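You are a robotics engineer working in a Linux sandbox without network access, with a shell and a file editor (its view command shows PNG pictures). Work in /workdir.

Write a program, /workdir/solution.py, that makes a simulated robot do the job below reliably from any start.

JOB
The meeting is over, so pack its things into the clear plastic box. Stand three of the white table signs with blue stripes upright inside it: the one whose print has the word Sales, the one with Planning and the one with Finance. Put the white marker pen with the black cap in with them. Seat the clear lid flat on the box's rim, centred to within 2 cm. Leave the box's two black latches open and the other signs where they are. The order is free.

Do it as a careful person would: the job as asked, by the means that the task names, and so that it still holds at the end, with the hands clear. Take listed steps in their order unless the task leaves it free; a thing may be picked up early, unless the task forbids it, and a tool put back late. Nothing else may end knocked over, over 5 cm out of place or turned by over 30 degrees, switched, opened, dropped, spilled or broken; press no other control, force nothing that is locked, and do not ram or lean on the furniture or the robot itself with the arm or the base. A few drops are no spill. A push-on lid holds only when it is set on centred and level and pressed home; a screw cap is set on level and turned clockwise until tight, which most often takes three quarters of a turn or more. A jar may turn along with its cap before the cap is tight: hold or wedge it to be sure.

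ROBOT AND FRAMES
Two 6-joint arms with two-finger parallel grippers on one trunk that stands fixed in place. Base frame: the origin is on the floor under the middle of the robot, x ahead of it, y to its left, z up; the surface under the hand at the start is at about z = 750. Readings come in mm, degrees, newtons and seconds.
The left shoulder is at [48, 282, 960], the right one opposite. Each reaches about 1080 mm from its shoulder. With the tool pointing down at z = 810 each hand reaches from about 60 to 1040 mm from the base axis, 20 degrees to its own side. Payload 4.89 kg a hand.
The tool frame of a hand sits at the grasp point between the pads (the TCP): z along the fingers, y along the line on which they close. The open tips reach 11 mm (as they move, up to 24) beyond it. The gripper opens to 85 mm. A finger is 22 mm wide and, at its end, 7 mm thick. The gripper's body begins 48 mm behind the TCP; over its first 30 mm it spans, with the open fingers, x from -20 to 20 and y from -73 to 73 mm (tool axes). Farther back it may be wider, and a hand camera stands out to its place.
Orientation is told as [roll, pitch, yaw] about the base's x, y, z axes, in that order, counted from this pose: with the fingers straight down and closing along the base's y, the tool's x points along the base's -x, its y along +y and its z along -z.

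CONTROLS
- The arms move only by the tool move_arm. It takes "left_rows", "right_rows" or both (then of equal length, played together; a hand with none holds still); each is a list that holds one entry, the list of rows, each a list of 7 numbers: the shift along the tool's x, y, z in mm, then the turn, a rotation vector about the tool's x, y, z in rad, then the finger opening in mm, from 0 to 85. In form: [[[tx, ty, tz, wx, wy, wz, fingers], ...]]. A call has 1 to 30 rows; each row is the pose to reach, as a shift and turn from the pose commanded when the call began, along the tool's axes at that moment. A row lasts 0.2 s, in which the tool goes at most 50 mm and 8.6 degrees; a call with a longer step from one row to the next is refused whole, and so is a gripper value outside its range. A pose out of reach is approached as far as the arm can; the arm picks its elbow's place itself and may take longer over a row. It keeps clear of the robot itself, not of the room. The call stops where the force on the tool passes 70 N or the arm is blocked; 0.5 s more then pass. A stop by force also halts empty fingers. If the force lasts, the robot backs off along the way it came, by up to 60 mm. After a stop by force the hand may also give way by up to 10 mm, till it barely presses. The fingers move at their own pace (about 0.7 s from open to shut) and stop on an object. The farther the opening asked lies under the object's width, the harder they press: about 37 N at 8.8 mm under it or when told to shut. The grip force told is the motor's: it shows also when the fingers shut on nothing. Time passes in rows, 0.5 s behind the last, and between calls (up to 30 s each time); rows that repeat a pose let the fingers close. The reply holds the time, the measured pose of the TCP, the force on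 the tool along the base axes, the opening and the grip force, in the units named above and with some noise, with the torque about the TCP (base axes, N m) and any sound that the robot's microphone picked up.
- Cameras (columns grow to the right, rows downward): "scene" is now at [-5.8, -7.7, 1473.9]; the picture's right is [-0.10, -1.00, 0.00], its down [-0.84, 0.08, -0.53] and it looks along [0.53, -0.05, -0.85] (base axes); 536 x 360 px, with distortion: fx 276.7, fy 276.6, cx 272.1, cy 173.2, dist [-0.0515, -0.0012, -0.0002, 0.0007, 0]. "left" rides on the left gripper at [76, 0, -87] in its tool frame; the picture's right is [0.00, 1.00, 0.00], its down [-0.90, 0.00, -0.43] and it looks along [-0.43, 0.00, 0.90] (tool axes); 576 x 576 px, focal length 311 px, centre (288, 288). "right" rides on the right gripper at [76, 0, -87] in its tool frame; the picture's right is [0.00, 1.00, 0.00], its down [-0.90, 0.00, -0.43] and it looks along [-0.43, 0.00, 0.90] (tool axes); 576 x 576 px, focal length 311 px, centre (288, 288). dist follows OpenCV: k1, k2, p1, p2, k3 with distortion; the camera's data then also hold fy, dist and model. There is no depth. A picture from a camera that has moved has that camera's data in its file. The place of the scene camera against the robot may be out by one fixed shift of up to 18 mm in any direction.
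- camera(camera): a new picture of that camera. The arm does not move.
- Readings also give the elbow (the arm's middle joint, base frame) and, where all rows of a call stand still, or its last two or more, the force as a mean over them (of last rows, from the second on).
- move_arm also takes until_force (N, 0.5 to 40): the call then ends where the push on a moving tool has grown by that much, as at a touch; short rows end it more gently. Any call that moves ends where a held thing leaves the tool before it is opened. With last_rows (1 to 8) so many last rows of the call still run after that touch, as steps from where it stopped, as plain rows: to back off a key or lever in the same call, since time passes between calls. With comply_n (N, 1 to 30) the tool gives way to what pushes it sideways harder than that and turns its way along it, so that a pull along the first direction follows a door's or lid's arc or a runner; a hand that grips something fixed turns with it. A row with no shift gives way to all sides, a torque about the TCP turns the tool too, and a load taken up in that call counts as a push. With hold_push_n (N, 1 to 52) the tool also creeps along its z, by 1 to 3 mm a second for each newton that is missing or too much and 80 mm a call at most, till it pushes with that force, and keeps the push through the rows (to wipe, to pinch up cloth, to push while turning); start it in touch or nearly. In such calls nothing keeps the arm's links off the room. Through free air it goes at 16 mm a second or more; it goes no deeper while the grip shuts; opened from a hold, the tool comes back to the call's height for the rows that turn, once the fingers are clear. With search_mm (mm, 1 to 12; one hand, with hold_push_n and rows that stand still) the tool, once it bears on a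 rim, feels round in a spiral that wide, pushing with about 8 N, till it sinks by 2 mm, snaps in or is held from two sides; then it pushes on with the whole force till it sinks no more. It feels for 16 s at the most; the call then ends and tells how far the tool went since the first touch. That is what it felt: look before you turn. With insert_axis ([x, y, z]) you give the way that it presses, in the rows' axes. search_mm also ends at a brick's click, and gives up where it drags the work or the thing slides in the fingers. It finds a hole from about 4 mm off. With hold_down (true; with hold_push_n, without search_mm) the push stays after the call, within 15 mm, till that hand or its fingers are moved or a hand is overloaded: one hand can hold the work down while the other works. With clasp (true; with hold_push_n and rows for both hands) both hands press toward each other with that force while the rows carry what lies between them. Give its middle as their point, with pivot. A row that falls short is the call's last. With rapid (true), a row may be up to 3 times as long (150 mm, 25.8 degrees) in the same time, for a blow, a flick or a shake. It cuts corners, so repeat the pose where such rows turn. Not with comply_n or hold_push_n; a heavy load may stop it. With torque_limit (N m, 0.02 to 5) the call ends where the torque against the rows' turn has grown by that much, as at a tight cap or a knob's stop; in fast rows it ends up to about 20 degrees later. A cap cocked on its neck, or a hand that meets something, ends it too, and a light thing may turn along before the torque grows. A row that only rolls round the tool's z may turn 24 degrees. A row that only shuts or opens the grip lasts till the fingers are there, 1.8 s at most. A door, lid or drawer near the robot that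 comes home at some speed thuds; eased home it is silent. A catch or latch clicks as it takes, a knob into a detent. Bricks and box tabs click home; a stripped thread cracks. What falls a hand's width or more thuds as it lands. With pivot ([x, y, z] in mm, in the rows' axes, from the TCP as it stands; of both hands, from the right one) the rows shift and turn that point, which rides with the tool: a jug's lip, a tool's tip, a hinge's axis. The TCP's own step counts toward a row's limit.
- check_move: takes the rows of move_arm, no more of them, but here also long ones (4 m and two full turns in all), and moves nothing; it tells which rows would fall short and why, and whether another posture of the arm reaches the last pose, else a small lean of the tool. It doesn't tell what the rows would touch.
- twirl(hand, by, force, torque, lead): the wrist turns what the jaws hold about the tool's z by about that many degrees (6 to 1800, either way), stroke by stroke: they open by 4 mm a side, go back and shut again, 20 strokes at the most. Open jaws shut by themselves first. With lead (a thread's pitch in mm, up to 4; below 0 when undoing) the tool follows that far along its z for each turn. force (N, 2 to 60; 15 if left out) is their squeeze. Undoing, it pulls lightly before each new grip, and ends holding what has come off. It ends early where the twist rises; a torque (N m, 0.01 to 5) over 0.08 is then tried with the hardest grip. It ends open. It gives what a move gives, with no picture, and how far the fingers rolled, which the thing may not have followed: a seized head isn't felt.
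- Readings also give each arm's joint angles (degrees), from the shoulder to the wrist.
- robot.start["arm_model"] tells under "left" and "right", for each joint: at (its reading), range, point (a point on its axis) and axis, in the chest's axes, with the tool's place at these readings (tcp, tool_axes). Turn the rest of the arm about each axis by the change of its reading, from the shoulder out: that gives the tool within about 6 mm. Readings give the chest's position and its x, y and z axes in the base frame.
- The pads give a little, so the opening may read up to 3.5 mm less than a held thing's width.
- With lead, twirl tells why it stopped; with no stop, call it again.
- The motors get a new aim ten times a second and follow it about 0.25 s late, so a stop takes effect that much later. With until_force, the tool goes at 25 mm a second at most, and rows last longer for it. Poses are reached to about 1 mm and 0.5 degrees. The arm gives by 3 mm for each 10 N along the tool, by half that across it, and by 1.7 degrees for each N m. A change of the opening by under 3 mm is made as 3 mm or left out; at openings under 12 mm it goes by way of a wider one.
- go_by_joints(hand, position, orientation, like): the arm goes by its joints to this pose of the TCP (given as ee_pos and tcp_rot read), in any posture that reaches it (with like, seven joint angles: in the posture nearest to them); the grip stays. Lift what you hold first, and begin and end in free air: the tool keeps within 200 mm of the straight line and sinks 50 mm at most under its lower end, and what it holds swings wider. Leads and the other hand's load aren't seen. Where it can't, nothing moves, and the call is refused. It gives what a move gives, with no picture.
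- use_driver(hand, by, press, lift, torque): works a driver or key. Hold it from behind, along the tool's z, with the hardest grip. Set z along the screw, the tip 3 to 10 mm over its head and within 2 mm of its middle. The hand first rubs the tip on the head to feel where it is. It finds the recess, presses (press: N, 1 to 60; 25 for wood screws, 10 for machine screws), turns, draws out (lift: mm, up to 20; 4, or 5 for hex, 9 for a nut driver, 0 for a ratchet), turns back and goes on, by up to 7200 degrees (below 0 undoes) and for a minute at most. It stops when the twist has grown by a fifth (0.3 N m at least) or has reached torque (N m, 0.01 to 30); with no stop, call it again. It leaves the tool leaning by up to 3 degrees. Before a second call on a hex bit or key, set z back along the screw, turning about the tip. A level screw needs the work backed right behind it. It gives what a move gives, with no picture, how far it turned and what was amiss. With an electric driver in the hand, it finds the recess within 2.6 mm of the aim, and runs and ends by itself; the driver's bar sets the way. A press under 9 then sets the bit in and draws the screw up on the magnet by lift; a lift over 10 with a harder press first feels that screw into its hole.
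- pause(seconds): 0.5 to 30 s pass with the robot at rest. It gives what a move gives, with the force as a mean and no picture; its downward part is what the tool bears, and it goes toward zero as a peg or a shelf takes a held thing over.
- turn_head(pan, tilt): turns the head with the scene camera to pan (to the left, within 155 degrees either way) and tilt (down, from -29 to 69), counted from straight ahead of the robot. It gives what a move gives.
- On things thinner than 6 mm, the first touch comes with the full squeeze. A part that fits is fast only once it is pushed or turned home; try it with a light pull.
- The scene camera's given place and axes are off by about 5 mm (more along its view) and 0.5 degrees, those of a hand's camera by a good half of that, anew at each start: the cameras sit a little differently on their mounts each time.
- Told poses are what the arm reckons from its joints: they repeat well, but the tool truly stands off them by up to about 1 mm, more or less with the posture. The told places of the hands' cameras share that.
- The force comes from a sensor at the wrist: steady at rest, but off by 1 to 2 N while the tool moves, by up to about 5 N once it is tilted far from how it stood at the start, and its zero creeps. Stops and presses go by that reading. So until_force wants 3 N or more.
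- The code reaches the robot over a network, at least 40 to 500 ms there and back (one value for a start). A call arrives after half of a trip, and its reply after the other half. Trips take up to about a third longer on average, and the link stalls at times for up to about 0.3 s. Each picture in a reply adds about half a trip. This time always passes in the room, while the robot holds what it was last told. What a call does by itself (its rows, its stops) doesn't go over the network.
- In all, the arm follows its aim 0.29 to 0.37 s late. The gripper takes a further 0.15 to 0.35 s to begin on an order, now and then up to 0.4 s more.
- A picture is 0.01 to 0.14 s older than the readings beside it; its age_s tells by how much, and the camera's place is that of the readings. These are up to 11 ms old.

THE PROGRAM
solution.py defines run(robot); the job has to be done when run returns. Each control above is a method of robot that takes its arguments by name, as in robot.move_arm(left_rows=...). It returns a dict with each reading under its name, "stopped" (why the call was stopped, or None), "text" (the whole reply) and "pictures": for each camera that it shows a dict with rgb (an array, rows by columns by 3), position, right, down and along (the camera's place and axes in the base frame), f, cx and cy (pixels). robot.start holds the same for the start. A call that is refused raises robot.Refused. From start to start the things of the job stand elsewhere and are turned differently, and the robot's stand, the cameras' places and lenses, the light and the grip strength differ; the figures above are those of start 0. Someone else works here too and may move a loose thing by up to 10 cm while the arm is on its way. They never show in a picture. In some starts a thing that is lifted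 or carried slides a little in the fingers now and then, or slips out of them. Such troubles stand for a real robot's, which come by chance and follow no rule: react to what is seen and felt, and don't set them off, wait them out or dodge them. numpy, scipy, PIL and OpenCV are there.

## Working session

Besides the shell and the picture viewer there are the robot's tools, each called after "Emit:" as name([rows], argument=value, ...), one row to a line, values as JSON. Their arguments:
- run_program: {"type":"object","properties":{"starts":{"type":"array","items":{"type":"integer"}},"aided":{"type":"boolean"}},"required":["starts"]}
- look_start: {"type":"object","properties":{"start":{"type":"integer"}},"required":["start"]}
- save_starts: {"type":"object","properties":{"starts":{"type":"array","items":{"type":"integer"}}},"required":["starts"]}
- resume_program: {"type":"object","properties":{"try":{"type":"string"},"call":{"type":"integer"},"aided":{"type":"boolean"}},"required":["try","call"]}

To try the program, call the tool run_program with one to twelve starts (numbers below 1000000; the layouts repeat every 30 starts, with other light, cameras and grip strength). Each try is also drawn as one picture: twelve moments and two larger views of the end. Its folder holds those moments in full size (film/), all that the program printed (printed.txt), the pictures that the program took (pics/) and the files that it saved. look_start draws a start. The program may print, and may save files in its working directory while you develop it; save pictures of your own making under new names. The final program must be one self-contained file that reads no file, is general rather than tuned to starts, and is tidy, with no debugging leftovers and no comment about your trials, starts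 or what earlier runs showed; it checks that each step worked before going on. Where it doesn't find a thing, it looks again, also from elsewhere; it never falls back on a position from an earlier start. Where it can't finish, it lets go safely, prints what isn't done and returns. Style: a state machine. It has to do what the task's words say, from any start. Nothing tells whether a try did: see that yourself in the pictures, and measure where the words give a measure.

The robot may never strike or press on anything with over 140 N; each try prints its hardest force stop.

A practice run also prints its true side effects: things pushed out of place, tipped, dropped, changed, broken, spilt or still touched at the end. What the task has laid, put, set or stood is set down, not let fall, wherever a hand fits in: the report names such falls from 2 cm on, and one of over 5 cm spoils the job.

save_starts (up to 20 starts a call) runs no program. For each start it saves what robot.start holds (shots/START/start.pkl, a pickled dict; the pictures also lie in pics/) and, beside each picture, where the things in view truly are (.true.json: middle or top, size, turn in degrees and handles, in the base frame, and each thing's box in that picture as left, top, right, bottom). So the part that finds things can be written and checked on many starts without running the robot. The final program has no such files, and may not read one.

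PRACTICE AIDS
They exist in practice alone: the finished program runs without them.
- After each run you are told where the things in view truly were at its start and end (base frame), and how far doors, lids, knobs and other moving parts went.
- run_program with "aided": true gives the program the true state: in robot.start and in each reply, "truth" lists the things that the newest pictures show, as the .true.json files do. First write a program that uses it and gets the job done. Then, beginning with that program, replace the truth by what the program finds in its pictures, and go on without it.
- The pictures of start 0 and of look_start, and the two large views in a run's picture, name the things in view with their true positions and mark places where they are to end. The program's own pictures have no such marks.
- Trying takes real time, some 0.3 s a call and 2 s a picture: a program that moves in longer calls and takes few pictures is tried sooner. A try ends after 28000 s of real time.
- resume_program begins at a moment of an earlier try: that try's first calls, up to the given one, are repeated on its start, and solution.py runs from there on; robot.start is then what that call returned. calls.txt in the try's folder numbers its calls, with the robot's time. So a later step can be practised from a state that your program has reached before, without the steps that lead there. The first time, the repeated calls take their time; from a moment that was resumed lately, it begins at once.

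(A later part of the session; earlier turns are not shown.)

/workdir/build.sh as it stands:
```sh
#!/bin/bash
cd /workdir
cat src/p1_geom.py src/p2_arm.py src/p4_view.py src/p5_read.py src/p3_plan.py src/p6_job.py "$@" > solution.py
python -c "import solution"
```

```bash
cd /workdir && cat src/p3_plan.py
```

```text
# ---------------------------------------------------------------- planning

MARGIN = 7.0
CARRY_HEIGHT = {"sign": DESK + BOX_RIM + 45, "pen": DESK + BOX_RIM + 45, "lid": DESK + BOX_RIM + 80}
HELD_WIDTH = {"sign": 4.0, "pen": 2 * PEN_RADIUS, "lid": RIDGE_WIDTH}
LOOK_HEIGHT = DESK + 175
SIGHT = np.array([0.0, -0.26, 0.9656])
OPACITY = {"sign": 25, "pen": 0, "lid": 4, "box": 6, "screen": 40, "shelf": 40, "stand": 40}
LID_ROLL = 12.0
RIGHTING_TILT, RIGHTING_OPENING = 26.0, 12.0


@dataclass
class Grip:
    """A way to take a thing. Both frames are the tool's in the thing's: as the fingers shut, and when lifted."""
    cost: float
    opening: float
    reach: np.ndarray
    hold: np.ndarray
    by_foot: bool = False


def sign_grips():
    """Pinches of the top edge and, for a sign that has fallen over, of the foot."""
    for along, flip, pitch in itertools.product(
            (0, -30, 30, -60, 60, -80, 80), (0, 180), (0, -15, 15, -30, 30, -42, 42)):
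        hand, cost = turn("z", flip) @ turn("y", pitch) @ DOWN, abs(along) / 12 + abs(pitch) / 8
        for roll in (0, -10, 10, -18, 18, -26, 26, -33, 33):
            edge, pads = shift(along, 0, SIGN_TOP - 15), hand @ shift(z=-10 if roll else 0)
            yield Grip(cost + abs(roll) / 2.2, 34.0, edge @ turn("x", roll) @ pads, edge @ pads)
        for side, roll in itertools.product((-1, 1), (0, 10, 20, 30)) if abs(pitch) <= 15 else ():
            overlap = 14 - 11 * np.sin(np.radians(abs(pitch)))
            edge = shift(along, side * (SIGN_FOOT - overlap / 2), 2) @ turn("x", -90 * side)
            pads = hand @ shift(z=overlap / 2 - tip_reach(4))
            yield Grip(cost + roll / 2.2, 30.0, edge @ turn("x", -side * roll) @ pads, edge @ pads, by_foot=True)


def pen_grips():
    """Grips across the pen, with the fingertips just clear of what it lies on."""
    for along, flip, pitch, roll in itertools.product(
            (0, -18, 18, -36, 36, -50, 50), (0, 180), (0, -15, 15, -30, 30, -45, 45), (0, -8, 8, -14, 14, -19, 19)):
        hand = turn("x", roll) @ turn("z", flip) @ turn("y", pitch) @ DOWN
        corners = [(x, y, 0) for x in (-11, 11) for y in (-23, 23)]
        beyond = (PEN_RADIUS - 1.0 + apply(hand, corners)[:, 2].min()) / -hand[2, 2]
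        tool = shift(along, 0, PEN_RADIUS) @ hand @ shift(z=beyond - tip_reach(2 * PEN_RADIUS))
        yield Grip(abs(along) / 9 + abs(pitch) / 7 + abs(roll) / 2.5, 34.0, tool, tool)


def lid_grips():
    """Pinches of the ridge round the lid. The outer finger reaches lower, so that the lid does not droop."""
    for side, flip, along in itertools.product((0, 90, 180, 270), (0, 180), (0, -30, 30, -60, 60)):
        edge = LID_HALF[0 if side % 180 else 1] - RIDGE_WIDTH / 2
        tool = shift(along, edge, 11) @ turn("x", -LID_ROLL) @ DOWN
        inner_tip = apply(tool, [0, -RIDGE_WIDTH / 2 - 1, tip_reach(RIDGE_WIDTH)])[2]
        tool = turn("z", side) @ tool @ shift(z=(inner_tip - LID_PANEL) / -tool[2, 2]) @ turn("z", flip)
        yield Grip(abs(along) / 3 + (25 if side % 180 else 0), 42.0, tool, tool)


GRIPS = {"sign": list(sign_grips()), "pen": list(pen_grips()), "lid": list(lid_grips())}


@dataclass
class Plan:
    """How one arm takes a thing and where it sets it down."""
    arm: Arm
    thing: Thing
    grip: Grip
    grasp: np.ndarray
    hover: np.ndarray = None
    exit: list = None
    goal: np.ndarray = None
    setting: np.ndarray = None


def riding(frames, points):
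    return points @ frames[:, :3, :3].transpose(0, 2, 1) + frames[:, None, :3, 3]


def least_gap(points, radii, things):
    """For each row of balls, their least distance from the things."""
    distance = np.full(points.shape[0] * points.shape[1], 500.0)
    for thing in things:
        distance = np.minimum(distance, thing.distance(points.reshape(-1, 3)))
    return (distance.reshape(points.shape[:2]) - radii).min(1)


def tightness(room):
    return 0.7 * np.maximum(0.0, 16 - room)


class Planner:
    """Chooses grips, places and ways that keep an arm and its load clear while the other arm is parked."""

    def __init__(self, arms, things):
        self.arms, self.things = arms, things
        self.partner_body = {arm: spatial.KDTree(other.parked_body()) for arm, other in zip(arms, arms[::-1])}

    def obstacles(self, target=None):
        return [thing for thing in self.things if thing is not target and not thing.lost]

    def clearance(self, arm, poses, opening, target=None, hold=None):
        """Free room at each pose, far below zero out of reach.

        The fingers may touch the target; with a hold, the target rides along with the hand.
        """
        frames = frames_of(np.atleast_2d(poses))
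        lower, upper, reached, _ = arm.links(frames)
        room = np.full(len(frames), -1000.0)
        if not reached.any():
            return room
        frames, lower, upper = frames[reached], lower[reached], upper[reached]
        others = self.obstacles(target)
        hand, fingers = hand_balls(opening, arm.mount[:3, 3]), finger_balls(opening)
        palms, tips = riding(frames, hand[:, :3]), riding(frames, fingers[:, :3])
        above_tips = fingers[:, 2] < fingers[:, 2].max() - 1
        gaps = [least_gap(palms, hand[:, 3], self.obstacles() if hold is None else others),
                least_gap(tips[:, above_tips], fingers[above_tips, 3], others),
                least_gap(lower, LINK_RADIUS, others),
                (palms[..., 2] - hand[:, 3]).min(1) - DESK,
                (tips[..., 2] - fingers[:, 3]).min(1) - DESK + 20,
                lower[..., 2].min(1) - LINK_RADIUS - DESK]
        body = [palms[:, hand[:, 3] > 15], lower]
        if hold is not None:
            load = BALLS[target.kind]
            points = riding(frames @ inverse(hold), load[:, :3])
            gaps.append(least_gap(points, load[:, 3], others))
            gaps.append(np.linalg.norm(points[:, ::3, None] - upper[:, None], axis=3).min((1, 2)) - LINK_RADIUS - 30)
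            body.append(points[:, ::3])
        gaps.append(self.partner_body[arm].query(np.concatenate(body, 1))[0].min(1) - 2 * LINK_RADIUS - 25)
        room[reached] = np.minimum.reduce(gaps)
        return room

    def path_room(self, arm, waypoints, opening, target=None, hold=None):
        return self.clearance(arm, sample_path(waypoints, 12, 4), opening, target, hold).min()

    def routes(self, arm, start, goal, opening, target=None, hold=None):
        """The free ways from the start to the goal as lists of waypoints, the shortest first."""
        ends = self.clearance(arm, [start, goal], opening, target, hold)
        if ends[1] < -2:
            return
        wanted = min(20.0, ends[1] - 2, max(ends[0], -20) - 2)
        ways = [[goal]]
        for height in max(start[2], goal[2]) + np.array([0, 50, 110, 190]):
            up, over = at_height(start, height), at_height(goal, height)
            ways.append([up, over, goal])
            for back in (70, 170):
                ways.append([moved(up, x=-back), moved(over, x=-back), moved(goal, x=-back), goal])
                ways.append([moved(start, x=-back), moved(up, x=-back), over, goal])
            for x in (480, 600):
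                ways.append([up, np.r_[x, arm.side * 220, height, (start[3:] + goal[3:]) / 2], over, goal])
        for way in ways:
            if self.path_room(arm, [start, *way], opening, target, hold) >= wanted:
                yield way

    def looks(self, thing, distance, slant):
        """Arms and free poses whose camera sees the thing's face at about this slant, the best first."""
        points = apply(thing.frame, [(along * EXTENTS[thing.kind], 0, up * HEIGHTS[thing.kind])
                                     for along in (-0.5, 0, 0.5) for up in (0.15, 0.6)])
        sights = []
        for bearing, elevation in itertools.product(np.arange(0, 360, 22.5) + heading(thing.frame), range(42, 83, 8)):
            toward = (turn("z", bearing) @ turn("y", -elevation))[:3, 0]
            eye = thing.middle + distance * toward
            rays = (eye + (points - eye) * np.linspace(0.1, 0.9, 30)[:, None, None]).reshape(-1, 3)
            hidden = sum(OPACITY[other.kind] * np.mean((other.distance(rays) < 5).reshape(30, -1).any(0))
                         for other in self.obstacles(thing))
            stale = sum(15 * max(0, 1 - np.linalg.norm(eye - old) / (0.9 * distance)) for old in thing.eyes)
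            cost = (abs(np.degrees(np.arccos(abs(toward @ thing.face))) - slant) / 4 + max(0, 50 - elevation) / 6
                    + 3 * abs(toward @ thing.frame[:3, 0]) + hidden + stale)
            sights.append((cost, bearing, eye, toward))
        sights.sort(key=lambda sight: sight[0])
        options = []
        for arm in self.arms:
            costs, poses = [], []
            for (cost, bearing, eye, toward), spin in itertools.product(sights[:48], range(0, 360, 45)):
                frame = turn("z", bearing + spin) @ DOWN
                line = frame[:3, :3] @ arm.mount[:3, :3] @ SIGHT
                axis = np.cross(toward, line)
                angle = np.arctan2(np.linalg.norm(axis), -toward @ line)
                frame[:3, :3] = Rotation.from_rotvec(axis / np.sinc(angle / np.pi)).as_matrix() @ frame[:3, :3]
                frame[:3, 3] = eye - frame[:3, :3] @ arm.mount[:3, 3]
                costs.append(cost + np.degrees(angle) / 12)
                poses.append(pose_of(frame))
            for cost, pose, room in zip(costs, poses, self.clearance(arm, poses, OPEN)):
                if room >= 25 and pose[2] >= LOOK_HEIGHT:
                    pose = arm.unwound(pose)
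                    travel = np.linalg.norm(pose[:3] - arm.aim[:3]) / 250 + abs(pose[5] - arm.aim[5]) / 60
                    options.append((cost + travel, arm, pose))
        return [option[1:] for option in sorted(options, key=lambda option: option[0])]

    def free_places(self, thing, screen):
        """Costs and frames of roomy places on the desk at which the thing could be put down."""
        frames = np.array([screen.frame @ standing(x, y, yaw, 0) for x in range(-660, 500, 60)
                           for y in range(150, 560, 50) for yaw in range(0, 180, 30)])
        points = riding(frames, BALLS[thing.kind][::2, :3])
        level = apply(inverse(screen.frame), points)[..., :2]
        room = np.minimum(least_gap(points + [0, 0, 5], 0, self.obstacles(thing)),
                          np.minimum(level - DESK_LOW, DESK_HIGH - level).min((1, 2)))
        costs = np.linalg.norm(frames[:, :2, 3] - thing.place[:2], axis=1) / 100 + np.maximum(0, 90 - room) / 8
        return [(costs[k], frames[k]) for k in np.argsort(costs) if room[k] >= 30][:250]

    def settings(self, arm, thing, grip, goals):
        """Cost, goal and hand's pose for each free way to set the held thing down, the best first."""
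        attitudes = [np.eye(4)]
        if grip.by_foot:
            attitudes = [tipped(np.sign(grip.hold[1, 3]) * RIGHTING_TILT)]
        elif thing.kind == "pen":
            attitudes = [shift(z=PEN_RADIUS) @ turn("x", roll) @ shift(z=-PEN_RADIUS) for roll in range(-27, 28, 9)]
        options = []
        for (cost, goal), flip, attitude in itertools.product(goals, (0, 180), attitudes):
            tool = goal @ turn("z", flip) @ attitude @ grip.hold
            slant = abs(np.degrees(np.arcsin(tool[2, 1]))) if thing.kind == "pen" else 0
            if slant < 20:
                options.append((cost + slant / 5, goal, pose_of(tool)))
        if not options:
            return []
        poses = np.array([pose for _, _, pose in options])
        rises = np.array([CARRY_HEIGHT[thing.kind] - goal[2, 3] for _, goal, _ in options])
        low = moved(poses, z=30 if thing.kind == "lid" else 12 * grip.by_foot)
        opening = RIGHTING_OPENING if grip.by_foot else grip.opening - 4
        room = self.clearance(arm, low, opening, thing, grip.hold)
        for part in (0.5, 1.0):
            free = room >= MARGIN - 2
            if free.any():
                raised = poses[free] + np.outer(part * rises[free], [0, 0, 1, 0, 0, 0])
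                room[free] = np.minimum(room[free], self.clearance(arm, raised, opening, thing, grip.hold))
        found = [(cost + tightness(free), goal, pose) for (cost, goal, pose), free in zip(options, room)
                 if free >= MARGIN - 2]
        return sorted(found, key=lambda option: option[0])

    def carries(self, arm, thing, hold, start, goal, setting):
        """The free ways that bring the held thing over its goal."""
        top = arm.unwound(moved(setting, z=CARRY_HEIGHT[thing.kind] - goal[2, 3]))
        return self.routes(arm, start, top, HELD_WIDTH[thing.kind], thing, hold)

    def transfer(self, thing, goals, by_foot=False):
        """The cheapest plan that takes the thing to one of the goals, or None."""
        grips = [grip for grip in GRIPS[thing.kind] if grip.by_foot == by_foot]
        frames = thing.frame @ np.array([grip.reach for grip in grips])
        poses = np.array([pose_of(frame) for frame in frames])
        costs = np.array([grip.cost for grip in grips])
        for miss in thing.misses:
            costs += 10 * np.maximum(0, 1 - np.linalg.norm(np.c_[poses[:, :3] - miss[:3],
                                                                 wrap(poses[:, 3:] - miss[3:])], axis=1) / 30)
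        ranked = []
        for arm in self.arms:
            room = self.clearance(arm, poses, grips[0].opening, thing)
            total = costs + tightness(room) + np.linalg.norm(thing.place[:2] - arm.base[:2]) / 150
            ranked += [(total[k], k, arm) for k in np.flatnonzero((room >= MARGIN) & (frames[:, 2, 2] < -0.3))]
        best, best_cost, cheapest_goal = None, np.inf, min((cost for cost, _ in goals), default=np.inf)
        for cost, k, arm in sorted(ranked, key=lambda entry: entry[0])[:40 if len(goals) > 50 else 400]:
            if cost + cheapest_goal >= best_cost:
                break
            settings = [s for s in self.settings(arm, thing, grips[k], goals) if cost + s[0] < best_cost]
            plan = Plan(arm, thing, grips[k], arm.unwound(poses[k]))
            if settings and self.add_approach(plan) and self.add_exit(plan):
                for extra, goal, setting in settings[:3]:
                    if next(self.carries(arm, thing, plan.grip.hold, plan.exit[-1], goal, setting), None):
                        plan.goal, plan.setting, best, best_cost = goal, setting, plan, cost + extra - 1.5
                        break
        return best

    def add_approach(self, plan):
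        """Find a pose over the thing from which the open hand can go straight to it."""
        slanted = backed(plan.grasp, min(110 / -frames_of(plan.grasp)[2, 2], 170))
        for hover in (slanted, moved(plan.grasp, z=110)):
            if self.path_room(plan.arm, [hover, plan.grasp], plan.grip.opening, plan.thing) >= MARGIN - 1:
                plan.hover = hover
                return True
        return False

    def add_exit(self, plan):
        """Find a way to bring the gripped thing up to carrying height, straight up if there is room."""
        thing, grasp = plan.thing, plan.grasp
        level = pose_of(thing.frame @ plan.grip.hold)
        level[5] = grasp[5] + wrap(level[5] - grasp[5])
        rise = max(CARRY_HEIGHT[thing.kind] - thing.points()[:, 2].min(), 45)
        ways = [[moved(level, z=25), moved(level, z=rise)]]
        for distance, bearing in itertools.product((35, 70, 110), np.radians((180, 140, 220, 90, 270, 0))):
            x, y = distance * np.cos(bearing), distance * np.sin(bearing)
            ways.append([moved(grasp, x / 6, y / 6, 8), moved(grasp, x / 2, y / 2, 24),
                         moved(level, x, y, 26), moved(level, x, y, rise)])
        held = HELD_WIDTH[thing.kind], thing, plan.grip.hold
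        first = self.clearance(plan.arm, grasp, *held)[0]
        most = min(first, 0) - 3
        for way in ways:
            room = self.clearance(plan.arm, sample_path([grasp, *way], 10, 4), *held)
            if room.min() >= min(first - 1, 10) and room[len(room) // 2:].min() >= 10:
                plan.exit = way
                break
            if room.min() > most and room[-1] >= MARGIN:
                plan.exit, most = way, room.min()
        return plan.exit is not None
```

```bash
cd /workdir && cat src/p6_job.py
```

```text
# ---------------------------------------------------------------- the job

WORKSPACE = (150, 950, -900, 850)
SURVEY_HEIGHT = DESK + 440
# x, y, pitch and yaw of the hand
SURVEY = {"left": [(330, 320, -5, 0), (520, 500, -10, -90), (660, 380, 20, 0), (600, 200, -25, 0), (520, 130, -10, 90)],
          "right": [(330, -380, -5, 0), (520, -520, -10, 90), (660, -400, 20, 0), (600, -330, -25, 0),
                    (520, -200, -10, -90)]}
SURVEY_SHIFTS = [(0, 0, 0), (60, 80, 25), (-40, -80, -25), (40, -40, 40), (-30, 50, -40)]
# distance and slant of a close look
CLOSE_LOOK = {"sign": (290, 50), "pen": (300, 10), "lid": (400, 10), "box": (430, 10)}
SIGN_SPACING = 64.0
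MAX_TRIES, MAX_SEARCHES, MAX_SETBACKS, MAX_STEPS = 12, 3, 30, 600


class State(enum.Enum):
    START = enum.auto()
    SURVEY = enum.auto()
    CHOOSE = enum.auto()
    INSPECT = enum.auto()
    SEARCH = enum.auto()
    PLAN = enum.auto()
    APPROACH = enum.auto()
    TAKE = enum.auto()
    CARRY = enum.auto()
    SET_DOWN = enum.auto()
    RECOVER = enum.auto()
    FINISH = enum.auto()
    DONE = enum.auto()


class Job:
    """The state machine. Each state is the method of its name, and returns the next state."""

    def __init__(self, robot):
        self.link = Link(robot)
        self.arms = [Arm(self.link, "left"), Arm(self.link, "right")]
        self.box, self.lid, self.pen, self.screen = (
            Thing(kind, np.eye(4), kind, lost=True, searches=MAX_SEARCHES) for kind in ("box", "lid", "pen", "screen"))
        self.things = [self.box, self.lid, self.pen, self.screen, Thing("stand", standing(0, 0, 0))]
        self.planner = Planner(self.arms, self.things)
        self.arm = self.arms[0]     # the one that may be away from its parking pose
        self.subject = None         # the thing that is being dealt with
        self.just_seen = None
        self.transfer = None
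        self.into_box = True
        self.way_out = []
        self.surveys = self.setbacks = 0

    def run(self):
        state = State.START
        for step in itertools.count():
            if state is not State.FINISH and (step > MAX_STEPS or self.setbacks > MAX_SETBACKS):
                state = State.FINISH
            try:
                state = getattr(self, state.name.lower())()
            except Setback as setback:
                print("Setback:", setback)
                self.setbacks += 1
                state = State.RECOVER
            if state is State.DONE:
                return

    # ---- what is known

    @property
    def signs(self):
        return [thing for thing in self.things if thing.kind == "sign"]

    @property
    def contents(self):
        """What has to go into the box, as far as it has been found."""
        return [self.pen] + [sign for sign in self.signs if sign.name in WORDS]

    def in_box(self, thing):
        points = apply(inverse(self.box.frame), thing.points())
        return bool((np.abs(points[:, :2]) < MOUTH_HALF).all() and points[:, 2].max() < BOX_RIM - 10)

    def done(self, thing):
        if self.box.lost or thing.lost or not (thing.placed and thing.sure):
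            return False
        local = inverse(self.box.frame) @ thing.frame
        if thing is self.lid:
            return bool(np.hypot(*local[:2, 3]) < 8 and abs(local[2, 3] - LID_SEAT) < 4 and lean(local) < 1.5)
        return self.in_box(thing) and (thing is self.pen or lean(local) < 5)

    def packed(self):
        return sum(self.done(thing) for thing in self.contents) == len(WORDS) + 1

    def undone(self):
        packed = [thing.name for thing in self.contents if self.done(thing)]
        left = [f"the {word} sign is not standing in the box" for word in WORDS if word not in packed]
        left += ["the pen is not in the box"] * (self.pen.name not in packed)
        return left + ["the lid is not seated on the box"] * (not self.done(self.lid))

    def goals(self, thing):
        """Costs and frames of the places at which the thing should end."""
        if not self.into_box:
            return self.planner.free_places(thing, self.screen)
        if thing is self.lid:
            return [(0, self.box.frame @ shift(z=LID_SEAT))]
        floor = self.box.frame @ shift(z=BOX_FLOOR)
        if thing is self.pen:
            return [(abs(across) / 10, floor @ standing(end * 110, across, 90, 0))
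                    for end in (-1, 1) for across in (0, -20, 20)]
        return [(abs(abs(along) - 35) / 8, floor @ shift(along, slot * SIGN_SPACING))
                for along in (-35, 35, -45, 45, -20, 20, 0) for slot in (-1, 0, 1)]

    def update(self, thing, frame):
        """Take over a newly seen frame. What stands in the box goes along with it, and rests on its floor."""
        if thing is self.box and not thing.lost:
            far = displacement(thing, Thing("box", frame)) > 8
            frame = frame @ turn("z", 180 * round((heading(thing.frame) - heading(frame)) / 180))
            for other in self.contents + [self.lid]:
                if far and other.placed and apart(other.frame, thing.frame) < RIM_HALF[0]:
                    other.frame, other.sure = frame @ inverse(thing.frame) @ other.frame, False
        thing.frame, thing.lost = frame, False
        if thing in self.contents and not self.box.lost and self.in_box(thing):
            thing.frame = shift(z=max(0, DESK + BOX_FLOOR - thing.lowest)) @ frame

    def covered(self):
        """Whether the lid lies on the box or leans against it."""
        if self.lid.lost or self.box.lost:
            return False
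        points = apply(inverse(self.box.frame), self.lid.points())
        return bool(((np.abs(points[:, :2]) < RIM_HALF).all(1) & (points[:, 2] > 60)).any())

    def sight(self, thing, view):
        """The thing as the view shows it near its last place, or None. A sign is best known by its word."""
        signs = [sign for sign in self.signs if sign.name and not sign.lost and sign is not thing]
        toward_eye = thing.face * np.sign((view.eye - thing.middle) @ thing.face)
        view = view.without([sign for sign in signs if (sign.middle - thing.middle) @ toward_eye > 0])
        alone = view.without(signs) if thing.kind == "sign" else view
        same = Thing(thing.kind, thing.frame)
        settle([view], same)
        found = spot([view], thing.kind, [attitude(thing.frame)], around(thing, 115), signs)
        for other in sorted(found + [same], key=lambda other: -strength([view], other) - 0.04 * (other is same)):
            word = read(view, other) if thing.name in WORDS else None
            if word == thing.name if word else strength([alone], other) >= PROOF[thing.kind]:
                return other
        return None

    # ---- moves

    def drive(self, arm, goal):
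        ways = self.planner.routes(arm, arm.aim, arm.unwound(goal), max(arm.opening, arm.width))
        for way in itertools.islice(ways, 3):
            if arm.reaches(way):
                arm.follow(way)
                return True
        return False

    def travel(self, arm, goal, opening=OPEN):
        """Bring the empty hand to the goal, the other arm being parked first. False if there is no way."""
        if arm is not self.arm:
            if not self.drive(self.arm, self.arm.park):
                return False
            self.arm = arm
        arm.opening = opening
        return self.drive(arm, goal)

    def look(self, thing, distance, slant):
        for arm, pose in self.planner.looks(thing, distance, slant)[:12]:
            if self.travel(arm, pose):
                return View(arm.picture(), arm)
        return None

    def let_go(self):
        """Lower what the hand holds until it rests on something, and open the fingers."""
        arm = self.arm
        start = arm.aim
        arm.feel(at_height(start, DESK + 15))
        arm.load.lost, arm.load.views, arm.load = True, [], None
        arm.grip(self.transfer.grip.opening)
        arm.follow([start], 25)

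    # ---- states

    def start(self):
        for arm in self.arms:
            arm.follow([arm.park])
        return State.SURVEY

    def survey(self):
        """Look over the whole desk with both hands' cameras, for all that is still missing."""
        dx, dy, spin = SURVEY_SHIFTS[self.surveys]
        self.surveys += 1
        views, pads = [], []
        for arm in self.arms:
            pictures, mounts = [], []
            for x, y, pitch, yaw in SURVEY[arm.name]:
                if self.travel(arm, np.array([x + dx, y + dy, SURVEY_HEIGHT, 0, pitch, yaw + spin])):
                    pictures.append(arm.picture())
                    mounts.append(inverse(arm.frame) @ camera_frame(pictures[-1]))
            if pictures and not arm.lens_steps.any():
                arm.mount = np.mean(mounts, 0)
                pads.append(calibrate(arm, pictures))
            views += [View(picture, arm) for picture in pictures]
        if not views:
            raise Setback("no picture of the desk could be taken")
        if self.screen.lost:
            screen = spot(views, "screen", [shift(z=DESK)], (650, 1050, -200, 250))[0]
            if support(views, screen) < PROOF["screen"]:
                return State.CHOOSE
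            self.update(self.screen, screen.frame)
            self.things.append(Thing("shelf", screen.frame @ shift(*SHELF_PLACE)))
        for thing in [self.box, self.lid] + self.contents:
            if thing.lost:
                self.rediscover(thing, views, WORKSPACE)
        if len(self.contents) <= len(WORDS):
            known = [sign for sign in self.signs if not sign.lost]
            self.things += distinct(views, spot(views, "sign", [shift(z=DESK)], WORKSPACE, known, 9), known)
        if len(pads) == len(self.arms):
            plain = [thing for thing in [self.box, self.lid, *self.signs]
                     if not thing.lost and strength(views, thing) > 0.3]
            fit(sightings(views, plain) + pads, plain, (1.5, 0), arms=self.arms)
        return State.CHOOSE

    def rediscover(self, thing, views, region):
        """Take the likeliest place of a lost thing from the views. A close look has to confirm it."""
        known = [other for other in self.planner.obstacles(thing) if other.kind == thing.kind]
        views, proof = [view.without(known) for view in views], PROOF[thing.kind]

        def merit(other):
            return support(views, other) / 2 ** sum(displacement(other, wrong) < 15 for wrong in thing.mistakes)

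        found = []
        for rests in fallen_rests(thing.kind) if thing.tries else [[shift(z=DESK)]]:
            found += [other for other in spot(views, thing.kind, rests, region, known, 3)
                      if merit(other) > proof and strength(views, other) > 0.5 * proof]
            if any(strength(views, other) > 1.3 * proof for other in found):
                break
        if found:
            self.update(thing, max(found, key=merit).frame)
            thing.sure = False

    def choose(self):
        """Decide what to do next: find, confirm, or move something."""
        can_survey = self.surveys < len(SURVEY_SHIFTS)
        if self.screen.lost:
            return State.SURVEY if can_survey else State.FINISH
        active = [thing for thing in [self.box, self.lid] + self.contents if thing.tries < MAX_TRIES]
        missing = [thing for thing in active if thing.lost and not self.covered()]
        for self.subject in missing:
            if self.subject.searches < MAX_SEARCHES:
                return State.SEARCH
        for self.subject in sorted(self.signs, key=lambda sign: -sign.place[1]):
            if not self.subject.name:
                return State.INSPECT
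        if can_survey and (missing or len(self.contents) <= len(WORDS)):
            return State.SURVEY
        active = [thing for thing in active if not thing.lost]
        if self.box not in active or not self.undone():
            return State.FINISH
        for self.subject in active:
            if not self.subject.sure and (self.subject is self.box or self.subject.placed or self.subject.guessed):
                return State.INSPECT
        todo = [self.lid] if self.packed() or self.covered() else [t for t in self.contents if not self.done(t)]
        todo = [thing for thing in todo if thing in active]
        if not todo:
            return State.FINISH
        self.subject = min(todo, key=lambda thing: (thing is not self.pen, not self.in_box(thing), thing.tries))
        return State.PLAN if self.subject is self.just_seen else State.INSPECT

    def inspect(self):
        """Take a close look at the subject to confirm and refine its place, and read it if it is a new sign."""
        thing, self.just_seen = self.subject, None
        for _ in range(2):
            view = self.look(thing, *CLOSE_LOOK[thing.kind])
            if view is None:
                break
            thing.eyes.append(view.eye)
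            seen = self.sight(thing, view)
            if seen is None:
                continue
            thing.rechecked = thing.rechecked and displacement(seen, thing) < 8
            self.update(thing, seen.frame)
            if not thing.name:
                word = read(view, thing)
                if word and word not in [sign.name for sign in self.signs]:
                    thing.name = word
                elif view.legibility(thing) > 0.5 and view.shares(thing).min() > 0.95:
                    thing.name = "other sign"
                else:
                    continue
            thing.sure, thing.guessed, thing.eyes, thing.views, self.just_seen = True, False, [], [], thing
            return State.CHOOSE
        if thing.name:
            thing.mistakes.append(Thing(thing.kind, thing.frame))
            thing.lost, thing.tries = True, thing.tries + 1
        elif view is None or seen:
            thing.name = "other sign"
        else:
            self.things.remove(thing)
        return State.CHOOSE

    def search(self):
        """Look for a lost thing round the place where it was last, from new sides each time."""
        thing = self.subject
        thing.searches += 1
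        area = Thing("pen", standing(*thing.place[:2], 0, DESK + 40), eyes=thing.eyes)
        for _ in range(3):
            view = self.look(area, 450, 28)
            if view:
                thing.eyes.append(view.eye)
                thing.views.append(view)
        if thing.views:
            self.rediscover(thing, thing.views, around(thing, 300))
            thing.guessed, thing.eyes = True, thing.eyes if thing.lost else []
        return State.CHOOSE

    def plan(self):
        """Choose arm, grip and goal. What cannot go straight into the box is first put on a free part of the desk."""
        thing, self.just_seen = self.subject, None
        thing.tries += 1
        ready = thing is not self.lid or self.packed()
        ways = [(True, False)] * ready + [(False, True)] * (thing.kind == "sign") + [(False, False)]
        for self.into_box, by_foot in ways:
            self.transfer = self.planner.transfer(thing, self.goals(thing), by_foot)
            if self.transfer:
                return State.APPROACH
        thing.tries += MAX_TRIES // 4
        return State.CHOOSE

    def approach(self):
        """Go over the thing, see that it is still there, and bring the open fingers round it."""
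        plan, thing = self.transfer, self.subject
        arm, peek = plan.arm, plan.hover
        thing.misses.append(plan.grasp)
        if thing.kind == "sign":
            poses = [moved(plan.hover, *(side * thing.frame[:2, 1])) for side in (0, -75, 75)]
            poses = [pose for pose in poses if self.planner.path_room(arm, [plan.hover, pose], 40) >= MARGIN] or [peek]
            peek = max(poses, key=lambda pose: min(0.0016, legibility(apply(frames_of(pose), arm.mount[:3, 3]), thing)))
        if not self.travel(arm, peek, plan.grip.opening):
            return State.CHOOSE
        view = View(arm.picture(), arm)
        seen = self.sight(thing, view)
        changed = displacement(seen, thing) > 8 if seen else strength([view], thing) < 0.7 * PROOF[thing.kind]
        if changed and not thing.rechecked:
            thing.rechecked = True
            thing.misses.pop()
            return State.CHOOSE
        arm.follow([plan.hover], 25)
        self.way_out = [plan.hover]
        up = thing.frame[:3, 2] if thing is self.lid else -frames_of(plan.grasp)[:3, 2]
        if thing is self.lid:
            touched = arm.feel(moved(plan.grasp, *(14 * up)), 5) or arm.feel(moved(plan.grasp, *(-12 * up)), 3, 1.5)
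        else:
            touched = arm.feel(plan.grasp, 5)
        if touched:
            if (arm.aim[:3] - plan.grasp[:3]) @ up > (3.5 if thing is self.lid else 8):
                raise Setback(f"the fingers met something before they were round the {thing.name}")
            arm.play(np.array([moved(arm.aim, *(3.2 * up))] * 2))
        return State.TAKE

    def take(self):
        """Shut the fingers, check the grip and lift."""
        plan, thing, arm = self.transfer, self.subject, self.arm
        arm.grip(0)
        if not -2.5 < arm.width - HELD_WIDTH[thing.kind] < 3:
            arm.grip(plan.grip.opening)
            raise Setback(f"the fingers did not close on the {thing.name}")
        thing.misses, thing.mistakes, thing.searches = [], [], 0
        thing.sure = thing.placed = thing.rechecked = False
        arm.load, arm.load_width, self.way_out = thing, arm.width, plan.exit[-1:]
        arm.follow(plan.exit, 20, 4)
        self.way_out = []
        return State.CARRY

    def carry(self):
        """Bring the thing over its goal, and see that the box is still there."""
        plan, thing, arm = self.transfer, self.subject, self.arm
        ways = ((goal, setting, way)
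                for _, goal, setting in self.planner.settings(arm, thing, plan.grip, self.goals(thing))[:12]
                for way in self.planner.carries(arm, thing, plan.grip.hold, arm.aim, goal, setting)
                if arm.reaches(way))
        plan.goal, setting, way = next(ways, (None, None, None))
        if way is None:
            raise Setback(f"there is no free way for the {thing.name}")
        arm.follow(way, 24, 5)
        plan.setting = arm.unwound(setting)
        if self.into_box:
            view = View(arm.picture(), arm)
            seen = self.sight(self.box, view)
            if seen and displacement(seen, self.box) > 8 and support([view], seen) > support([view], self.box) + 0.08:
                self.update(self.box, seen.frame)
                return State.CARRY
        return State.SET_DOWN

    def set_down(self):
        """Lower the thing until it rests, let go and draw back."""
        plan, thing, arm = self.transfer, self.subject, self.arm
        self.way_out = [arm.aim]
        if thing is self.lid and self.into_box:
            self.hook_lid()
        else:
            arm.feel(moved(plan.setting, z=-12))
        if arm.aim[2] - plan.setting[2] > 35:
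            raise Setback(f"the {thing.name} met something above its place")
        arm.load = None
        thing.frame, thing.placed, thing.guessed = plan.goal, True, False
        if self.into_box:
            last = thing is not self.lid and all(other.placed for other in self.contents)
            for other in [self.box] + self.contents * last:
                other.sure = False
        if plan.grip.by_foot:
            arm.grip(RIGHTING_OPENING)
            arm.follow([backed(arm.aim, 25)], 4)
            arm.follow([backed(arm.aim, 25)], 15)
            self.way_out = [moved(arm.aim, z=170)]
        else:
            arm.grip(plan.grip.opening - 4)
        arm.follow(self.way_out, 25)
        self.way_out = []
        return State.CHOOSE

    def hook_lid(self):
        """Drop the far skirt of the lid over the rim, draw it back against it, and lower the near side."""
        plan, arm = self.transfer, self.arm
        tool = frames_of(plan.setting)
        far = plan.goal[:3, 3] - tool[:3, 3]
        axes = plan.goal @ turn("z", 90 * round((np.degrees(np.arctan2(far[1], far[0])) - heading(plan.goal)) / 90))
        axes[:3, 3] = tool[:3, 3]

        def pose(ahead, aside, up, tilt):
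            frame = axes @ shift(ahead, aside, up) @ turn("y", tilt) @ inverse(axes) @ tool
            return arm.unwound(pose_of(frame))

        arm.follow([pose(5, 0, 70, 5)], 10, 2)
        arm.feel(pose(5, 0, 18, 5), 6)
        for ahead, aside in ((5, 5), (5, -5), (5, 0), (-4, 0), (-1, 0)):
            arm.feel(pose(ahead, aside, 18, 5), 8, 3)
        if not arm.feel(pose(0, 0, 2, 0.5), 6, 2):
            arm.feel(pose(0, 0, -6, 0), 5, 1.5)

    def recover(self):
        """Get clear after a setback, and doubt all that lies near the hand."""
        arm, self.just_seen = self.arm, None
        for thing in [self.box, self.lid] + self.contents:
            if apart(thing.frame, arm.frame) < 200 + EXTENTS[thing.kind]:
                thing.sure = False
        if arm.load is not None and not arm.holding:
            thing, arm.load = arm.load, None
            thing.frame, thing.lost = arm.frame @ inverse(self.transfer.grip.hold), True
            thing.eyes, thing.views = [], []
            self.link.call("pause", seconds=1.5)
        way, self.way_out = self.way_out, []
        arm.follow(way or [moved(arm.aim, z=30)], 20)
        if arm.load is None:
            return State.CHOOSE
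        if self.into_box:
            self.into_box = False
            return State.CARRY
        self.let_go()
        return State.CHOOSE

    def finish(self):
        """Put down what is still held, take the hands clear, and say what is not done."""
        try:
            if self.arm.holding:
                self.let_go()
            self.arm.load = None
            if not self.drive(self.arm, self.arm.park):
                self.arm.follow([at_height(self.arm.aim, SURVEY_HEIGHT)], 20)
        except Setback as setback:
            print("The hand could not be parked:", setback)
        left = self.undone()
        print("Not done: " + "; ".join(left) + "." if left else "All is packed and the lid is seated.")
        return State.DONE


def run(robot):
    Job(robot).run()
```

```bash
cd /workdir && cat dev/trace.py dev/drop.py dev/summ.py dev/odd.py dev/ed.py dev/pics.py dev/fake.py dev/replay.py; ls runs | tail -20
```

```text
# ======== development trace (not part of the final program)
import sys,time,builtins,traceback,pickle
def log(*a):
    with open('log.txt','a') as f: builtins.print(*a,file=f)
def print(*a): log('PRINT',*a); builtins.print(*a)
def fr(F): return '(%.0f %.0f %.0f h%.0f l%.1f)'%(*F[:3,3],heading(F),lean(F))
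class Spy:
    def __init__(s,robot):
        s.r=robot; s.start=robot.start; s.Refused=robot.Refused; s.n=0; s.truth=robot.start.get('truth',[]); s.t=0; s.prev={}
    def __getattr__(s,name):
        def f(**kw):
            r=getattr(s.r,name)(**kw); s.n+=1; s.t=r.get('time_s') or s.t
            if 'truth' in r: s.truth=r['truth']
            ex={k:r[k] for k in r if k not in s.start and 'joints allow' not in k and 'mean force' not in k and k!='taken' and 'stopped in' not in k}
            if name=='check_move':
                if 'every row is in reach' not in r['text']: log('      CHECK',r['text'][:200].replace('\n',' '))
            elif r['stopped'] or ex:
                h='left' if 'left_rows' in kw else 'right'
                log('      #%d'%s.n,name,np.round(r[h+'_ee_pos'],1).tolist(),'w',r[h+'_gripper_width'],'F',r[h+'_ft_force'],(r['stopped'] or '')[:70],ex or '')
            return r
        return f
NAMES={'sign':'table sign','pen':'marker pen','lid':'clear box lid','box':'clear storage box'}
def versus(job,th):
    c=[t for t in job.link.robot.truth if t['name']==NAMES.get(th.kind)]
    if not c: return ''
    m=th.middle if th.kind!='pen' else apply(th.frame,[-9,0,9.5])
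    t=min(c,key=lambda t:np.linalg.norm(t['centre']-m))
    yaw=t['yaw']+(90 if th.kind=='pen' else 0)
    return 'err %s yaw%+.1f truetilt %s'%(np.round(m-t['centre'],1).tolist(),wrap(heading(th.frame)-yaw,180),t['tilt'])
def traced(name):
    inner=getattr(Job,name)
    def f(self):
        t0=time.process_time(); sp=self.link.robot; n0=sp.n
        try: out=inner(self)
        except Setback: log('#%d-%d t%.0f'%(n0,sp.n,sp.t),name.upper(),self.subject and self.subject.name,'-> setback'); raise
        th=self.subject; more=''
        if name=='survey': more=' '.join('%s%s'%(t.name or '?',fr(t.frame)) for t in self.things if not t.lost and t.kind not in('stand','shelf'))+' lens '+str([a.lens_steps.round(2).tolist() for a in self.arms])
        elif name in('inspect','search'): more='%s %s sure=%d lost=%d done=%d %s'%(th.name,fr(th.frame),th.sure,th.lost,self.done(th),versus(self,th))
        elif name=='plan': p=self.transfer; more='%s %s'%(th.name,p and (p.arm.name,p.grasp.round().tolist(),'foot' if p.grip.by_foot else '','box' if self.into_box else 'DESK',fr(p.goal),len(p.exit)))
        elif name=='choose': return out
        log('#%d-%d t%.0f cpu%.1f'%(n0,sp.n,sp.t,time.process_time()-t0),name.upper(),more,'' if out is State.CHOOSE else '->'+out.name)
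        return out
    setattr(Job,name,f)
for _s in State:
    if _s is not State.DONE: traced(_s.name.lower())
_sight=Job.sight
SIGHTS=[]
def sight(self,thing,view):
    r=_sight(self,thing,view); o=r or thing
    SIGHTS.append(dict(n=self.link.robot.n,width=view.arm.width,index=self.things.index(thing),things=[(t.kind,t.frame,t.name,t.lost) for t in self.things],truth=self.link.robot.truth,result=r and r.frame,state=sys._getframe(1).f_code.co_name))
    log('    sight #%d'%self.link.robot.n,thing.name,'ok' if r else 'NO','str %.2f share %.2f'%(strength([view],o),view.shares(o).mean()),'moved %.1f'%displacement(o,thing),('leg %.2f %s'%(view.legibility(o),np.round(list(word_scores(view,o).values()),2)) if thing.kind=='sign' else ''),fr(o.frame) if displacement(o,thing)>5 else '')
    return r
Job.sight=sight
_hook=Job.hook_lid
def hook(self):
    _hook(self); log('    hooked at',(self.arm.pose-self.transfer.setting).round(1).tolist())
Job.hook_lid=hook
_play=Arm.play
def play(self,poses,**o):
    try: return _play(self,poses,**o)
    except Setback as e:
        if 'reach' in str(e): log('   SHORT',poses[-1].round(),self.pose.round(),self.link.last[self.name+'_joint angles'],self.link.last['text'][:300].replace('\n',' '))
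        raise
Arm.play=play
HOOK=[]
def run(robot):
    job=Job(Spy(robot))
    for h in HOOK: h(job)
    try: job.run()
    except Exception: log(traceback.format_exc()); builtins.print('CRASH',traceback.format_exc()[-600:])
    pickle.dump({a.name:(a.mount,a.lens_steps,a.lens_error) for a in job.arms},open('lens.pkl','wb'))
    pickle.dump(SIGHTS,open('sights.pkl','wb'))


# ======== practice only: let go of the load on purpose, to exercise the recovery
DROP_P={'sign':0.4,'pen':0.25,'lid':0.3}; DROP_MAX=2
def install(job):
    sp=job.link.robot; rng=np.random.default_rng(int(abs(sum(sp.start['left_ee_pos'])*10+sp.start['pictures']['left']['rgb'].sum()))%2**31)
    st=dict(load=None,left=None,n=0); inner=sp.__getattr__('move_arm')
    def move_arm(**kw):
        arm=job.arm
        if arm.load is not st['load']:
            st['load']=arm.load; st['left']=None
            if arm.load is not None and st['n']<DROP_MAX and not job.transfer.grip.by_foot and rng.random()<DROP_P[arm.load.kind]: st['left']=int(rng.uniform(6,60))
        key=arm.name+'_rows'
        if st['left'] is None: return inner(**kw)
        rows=[list(r) for r in kw[key][0]]; per=3 if 'until_force' in kw else 1
        if st['left']>=len(rows)/per or rows[0][6]>0: st['left']-=len(rows)//per; return inner(**kw)
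        k=st['left']*per; st['left']=None; st['n']+=1; rows=rows[:k+4]
        for r in rows[k:]: r[6]=arm.load_width+12
        r=inner(**{key:[rows]}); log('   DROP',arm.load.name,np.round(r[arm.name+'_ee_pos']).tolist())
        r=dict(inner(**{key:[[[0,0,0,0,0,0,0]]*2]})); r['stopped']='the held thing left the tool'
        return r
    sp.move_arm=move_arm
HOOK.append(install)
import sys,glob,re
for d in sorted(glob.glob('/workdir/runs/%s*'%sys.argv[1]),key=lambda d:int(d.split('start')[1])):
    try: L=open(d+'/log.txt').read().splitlines()
    except FileNotFoundError: print(d,'no log'); continue
    c=lambda w:sum(w in l for l in L)
    print(d.split('/')[-1],L[-1].split(' cpu')[0],'surveys',c(' SURVEY'),'search',c(' SEARCH'),'plans',c(' PLAN'),'NO',c(' NO str'),'CHECK',c('CHECK'),'|',' | '.join(l[6:70] for l in L if l.startswith('PRINT')),'CRASH'*c('Traceback'))
"""print the unusual lines of a log"""
import sys,glob,re
for pat in sys.argv[1:]:
  for d in sorted(glob.glob('/workdir/runs/%s'%pat),key=lambda d:int(d.split('start')[1])):
    print('==',d.split('/')[-1])
    for l in open(d+'/log.txt').read().splitlines():
        show=False
        if 'sight' in l:
            m=re.search(r'str (\S+) share (\S+) moved (\S+)',l); show=' NO ' in l or float(m[3])>7
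        elif 'INSPECT' in l:
            m=re.search(r'err \[(\S+), (\S+), (\S+)\]',l)
            show='sure=0' in l or (m and max(abs(float(x)) for x in m.groups())>3.5 and 'other' not in l) or re.search(r' l[1-9]',l) or (re.search(r' (75[3-9]|88\d) h',l) and 'done=0' in l)
        elif 'PLAN' in l: show='DESK' in l or 'None' in l
        elif 'START' in l: show=False
        elif 'SURVEY' in l: show=not l.startswith('#2-') or 'pen(' not in l or 'lid(' not in l or 'box(' not in l or l.count('?(')!=4; l=re.sub(r' 750 h| l0.0| lens.*',' ',l)
        elif 'move_arm' in l: show='changed by' not in l or 'heard' in l
        elif 'hooked' in l: v=eval(l.split('at')[1]); show=v[2]>8
        else: show=any(w in l for w in('PRINT','SEARCH','CHECK','Trace','Error','File','DROP','SHORT')) and 'All is' not in l
        if show: print(re.sub(r' cpu\S+','',l.strip())[:190])
def sub(f,a,b):
    f='/workdir/src/'+f+'.py'; s=open(f).read(); assert s.count(a)==1,(f,s.count(a),a); open(f,'w').write(s.replace(a,b))
import sys,glob,json,pickle,re,os,numpy as np,cv2
sys.path.insert(0,'/workdir/dev')
from data import code
G=code('p1_geom','p2_arm','p4_view','p5_read','p3_plan','p6_job'); globals().update({k:v for k,v in G.items() if not k.startswith('__')})
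class FA:
    def __init__(s,name,mount,steps,error): s.name=name; s.mount=mount; s.lens_error=error; s.width=85.; s.lens_steps=steps
def folder(r): return '/workdir/runs/'+r if os.path.isdir('/workdir/runs/'+r) else sorted(glob.glob('/workdir/runs/%s*'%r))[-1]
def arms_of(r): return {k:FA(k,*v) for k,v in pickle.load(open(folder(r)+'/lens.pkl','rb')).items()}
def files(r): return [f for f in sorted(glob.glob(folder(r)+'/pics/*.png')) if not os.path.basename(f).startswith('000')]
def pic(f):
    j=json.load(open(f[:-3]+'json')); j['rgb']=cv2.imread(f)[...,::-1].copy(); return j
def view(f,arms,width=85):
    a=arms['left' if 'left' in os.path.basename(f) else 'right']; a.width=width; p=pic(f); v=View(p,a); v.rgb=p['rgb']; v.file=os.path.basename(f); return v
def fr(F): return '(%.0f %.0f %.0f h%.0f l%.1f)'%(*F[:3,3],heading(F),lean(F))
def draw(v,things,out=None,scale=1):
    im=cv2.resize(v.rgb[...,::-1],None,fx=scale,fy=scale).copy()
    for t in things:
        for cue,p in PATTERNS[t.kind]:
            p=p[p[:,3]>0]
            c,r=v.pixels(apply(inverse(v.frame)@t.frame,p[:,:3]))
            for x,y in zip(c,r): cv2.circle(im,(int((x+.5)*scale),int((y+.5)*scale)),1,(0,255,0),-1)
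    if out: cv2.imwrite(out,im)
    return im
np.set_printoptions(precision=2,suppress=True,linewidth=200)
def at_call(r,n):
    """picture file taken at call n"""
    calls=[l.split() for l in open(folder(r)+'/calls.txt') if l[0].isdigit()]
    cams=[int(c[0]) for c in calls if c[-1]=='camera']
    return files(r)[cams.index(n)]
from pics import *
import time
class FR:
    class Refused(Exception): pass
    def __init__(s,n): s.start=pickle.load(open(f'/workdir/shots/{n%30}/start.pkl','rb'))
def truths(n):
    out=[]
    for f in glob.glob(f'/workdir/shots/{n%30}/**/*.true.json',recursive=True):
        d=json.load(open(f)); d=d if isinstance(d,list) else d.get('things',d)
        for t in d:
            if not any(o['name']==t['name'] and np.linalg.norm(np.array(o['centre'])-t['centre'])<20 for o in out if 'centre' in o and 'centre' in t): out.append(t)
    return out
def world(n):
    j=Job(FR(n)); T=truths(n)
    by=lambda name:[t for t in T if t['name']==name]
    b=by('clear storage box')[0]; j.update(j.box,standing(*b['centre'][:2],b['yaw']))
    l=by('clear box lid')[0]; j.update(j.lid,standing(*l['centre'][:2],l['yaw']))
    p=by('marker pen')[0]; dx,dy=p['centre'][0]-558,p['centre'][1]-530
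    j.update(j.pen,standing(567+dx,530+dy,0)); j.update(j.screen,standing(889+dx,72+dy,90))
    j.things.append(Thing('shelf',j.screen.frame@shift(*SHELF_PLACE)))
    S=sorted(by('table sign'),key=lambda t:-t['centre'][0])
    S=[s for s in S if s['centre'][1]<550]
    fin=max(S,key=lambda t:t['centre'][1]+(-1000 if t is S[0] else 0))
    for s in S: j.things.append(Thing('sign',standing(*s['centre'][:2],s['yaw']),'Sales' if s is S[0] else 'Finance' if s is fin else 'Planning'))
    j.things.append(Thing('sign',standing(700+dx,700+dy,-76),'other sign'))
    for a in j.arms: a.aim=a.park.copy()
    j.by={t.name:t for t in j.things}
    return j
from fake import *
NAMES={'sign':'table sign','pen':'marker pen','lid':'clear box lid','box':'clear storage box'}
def miss(th,truth):
    c=[t for t in truth if t['name']==NAMES.get(th.kind)]
    if not c: return None,None
    m=th.middle if th.kind!='pen' else apply(th.frame,[-9,0,9.5])
    t=min(c,key=lambda t:np.linalg.norm(t['centre']-m)); yaw=t['yaw']+(90 if th.kind=='pen' else 0)
    e=m-t['centre']+[0,0,{'box':2}.get(th.kind,0)]
    return float(np.linalg.norm(e)+abs(np.radians(wrap(heading(th.frame)-yaw,180)))*EXTENTS[th.kind]*.5),t
def job_of(rec):
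    j=Job(FR(0)); j.things[:]=[Thing(k,f,n,lost=l) for k,f,n,l in rec['things']]; j.box,j.lid,j.pen,j.screen=j.things[:4]
    return j,j.things[rec['index']]
def records(pats,name='sights'):
    for pat in pats:
        for d in sorted(glob.glob('/workdir/runs/%s/%s.pkl'%(pat,name))):
            r=d.split('/')[-2]; A=arms_of(r)
            for rec in pickle.load(open(d,'rb')): rec['run']=r; rec['arms']=A; yield rec
016_start8
016_start9
017_start0
018_start0
019_start1
019_start2
019_start3
019_start4
019_start5
019_start6
019_start7
019_start8
020_start10
020_start11
020_start12
020_start13
020_start14
020_start15
020_start3
020_start9
```

```bash
cd /workdir && grep -n known_like -r src dev | head; ./build.sh dev/trace.py && echo built
```

```text
built
```

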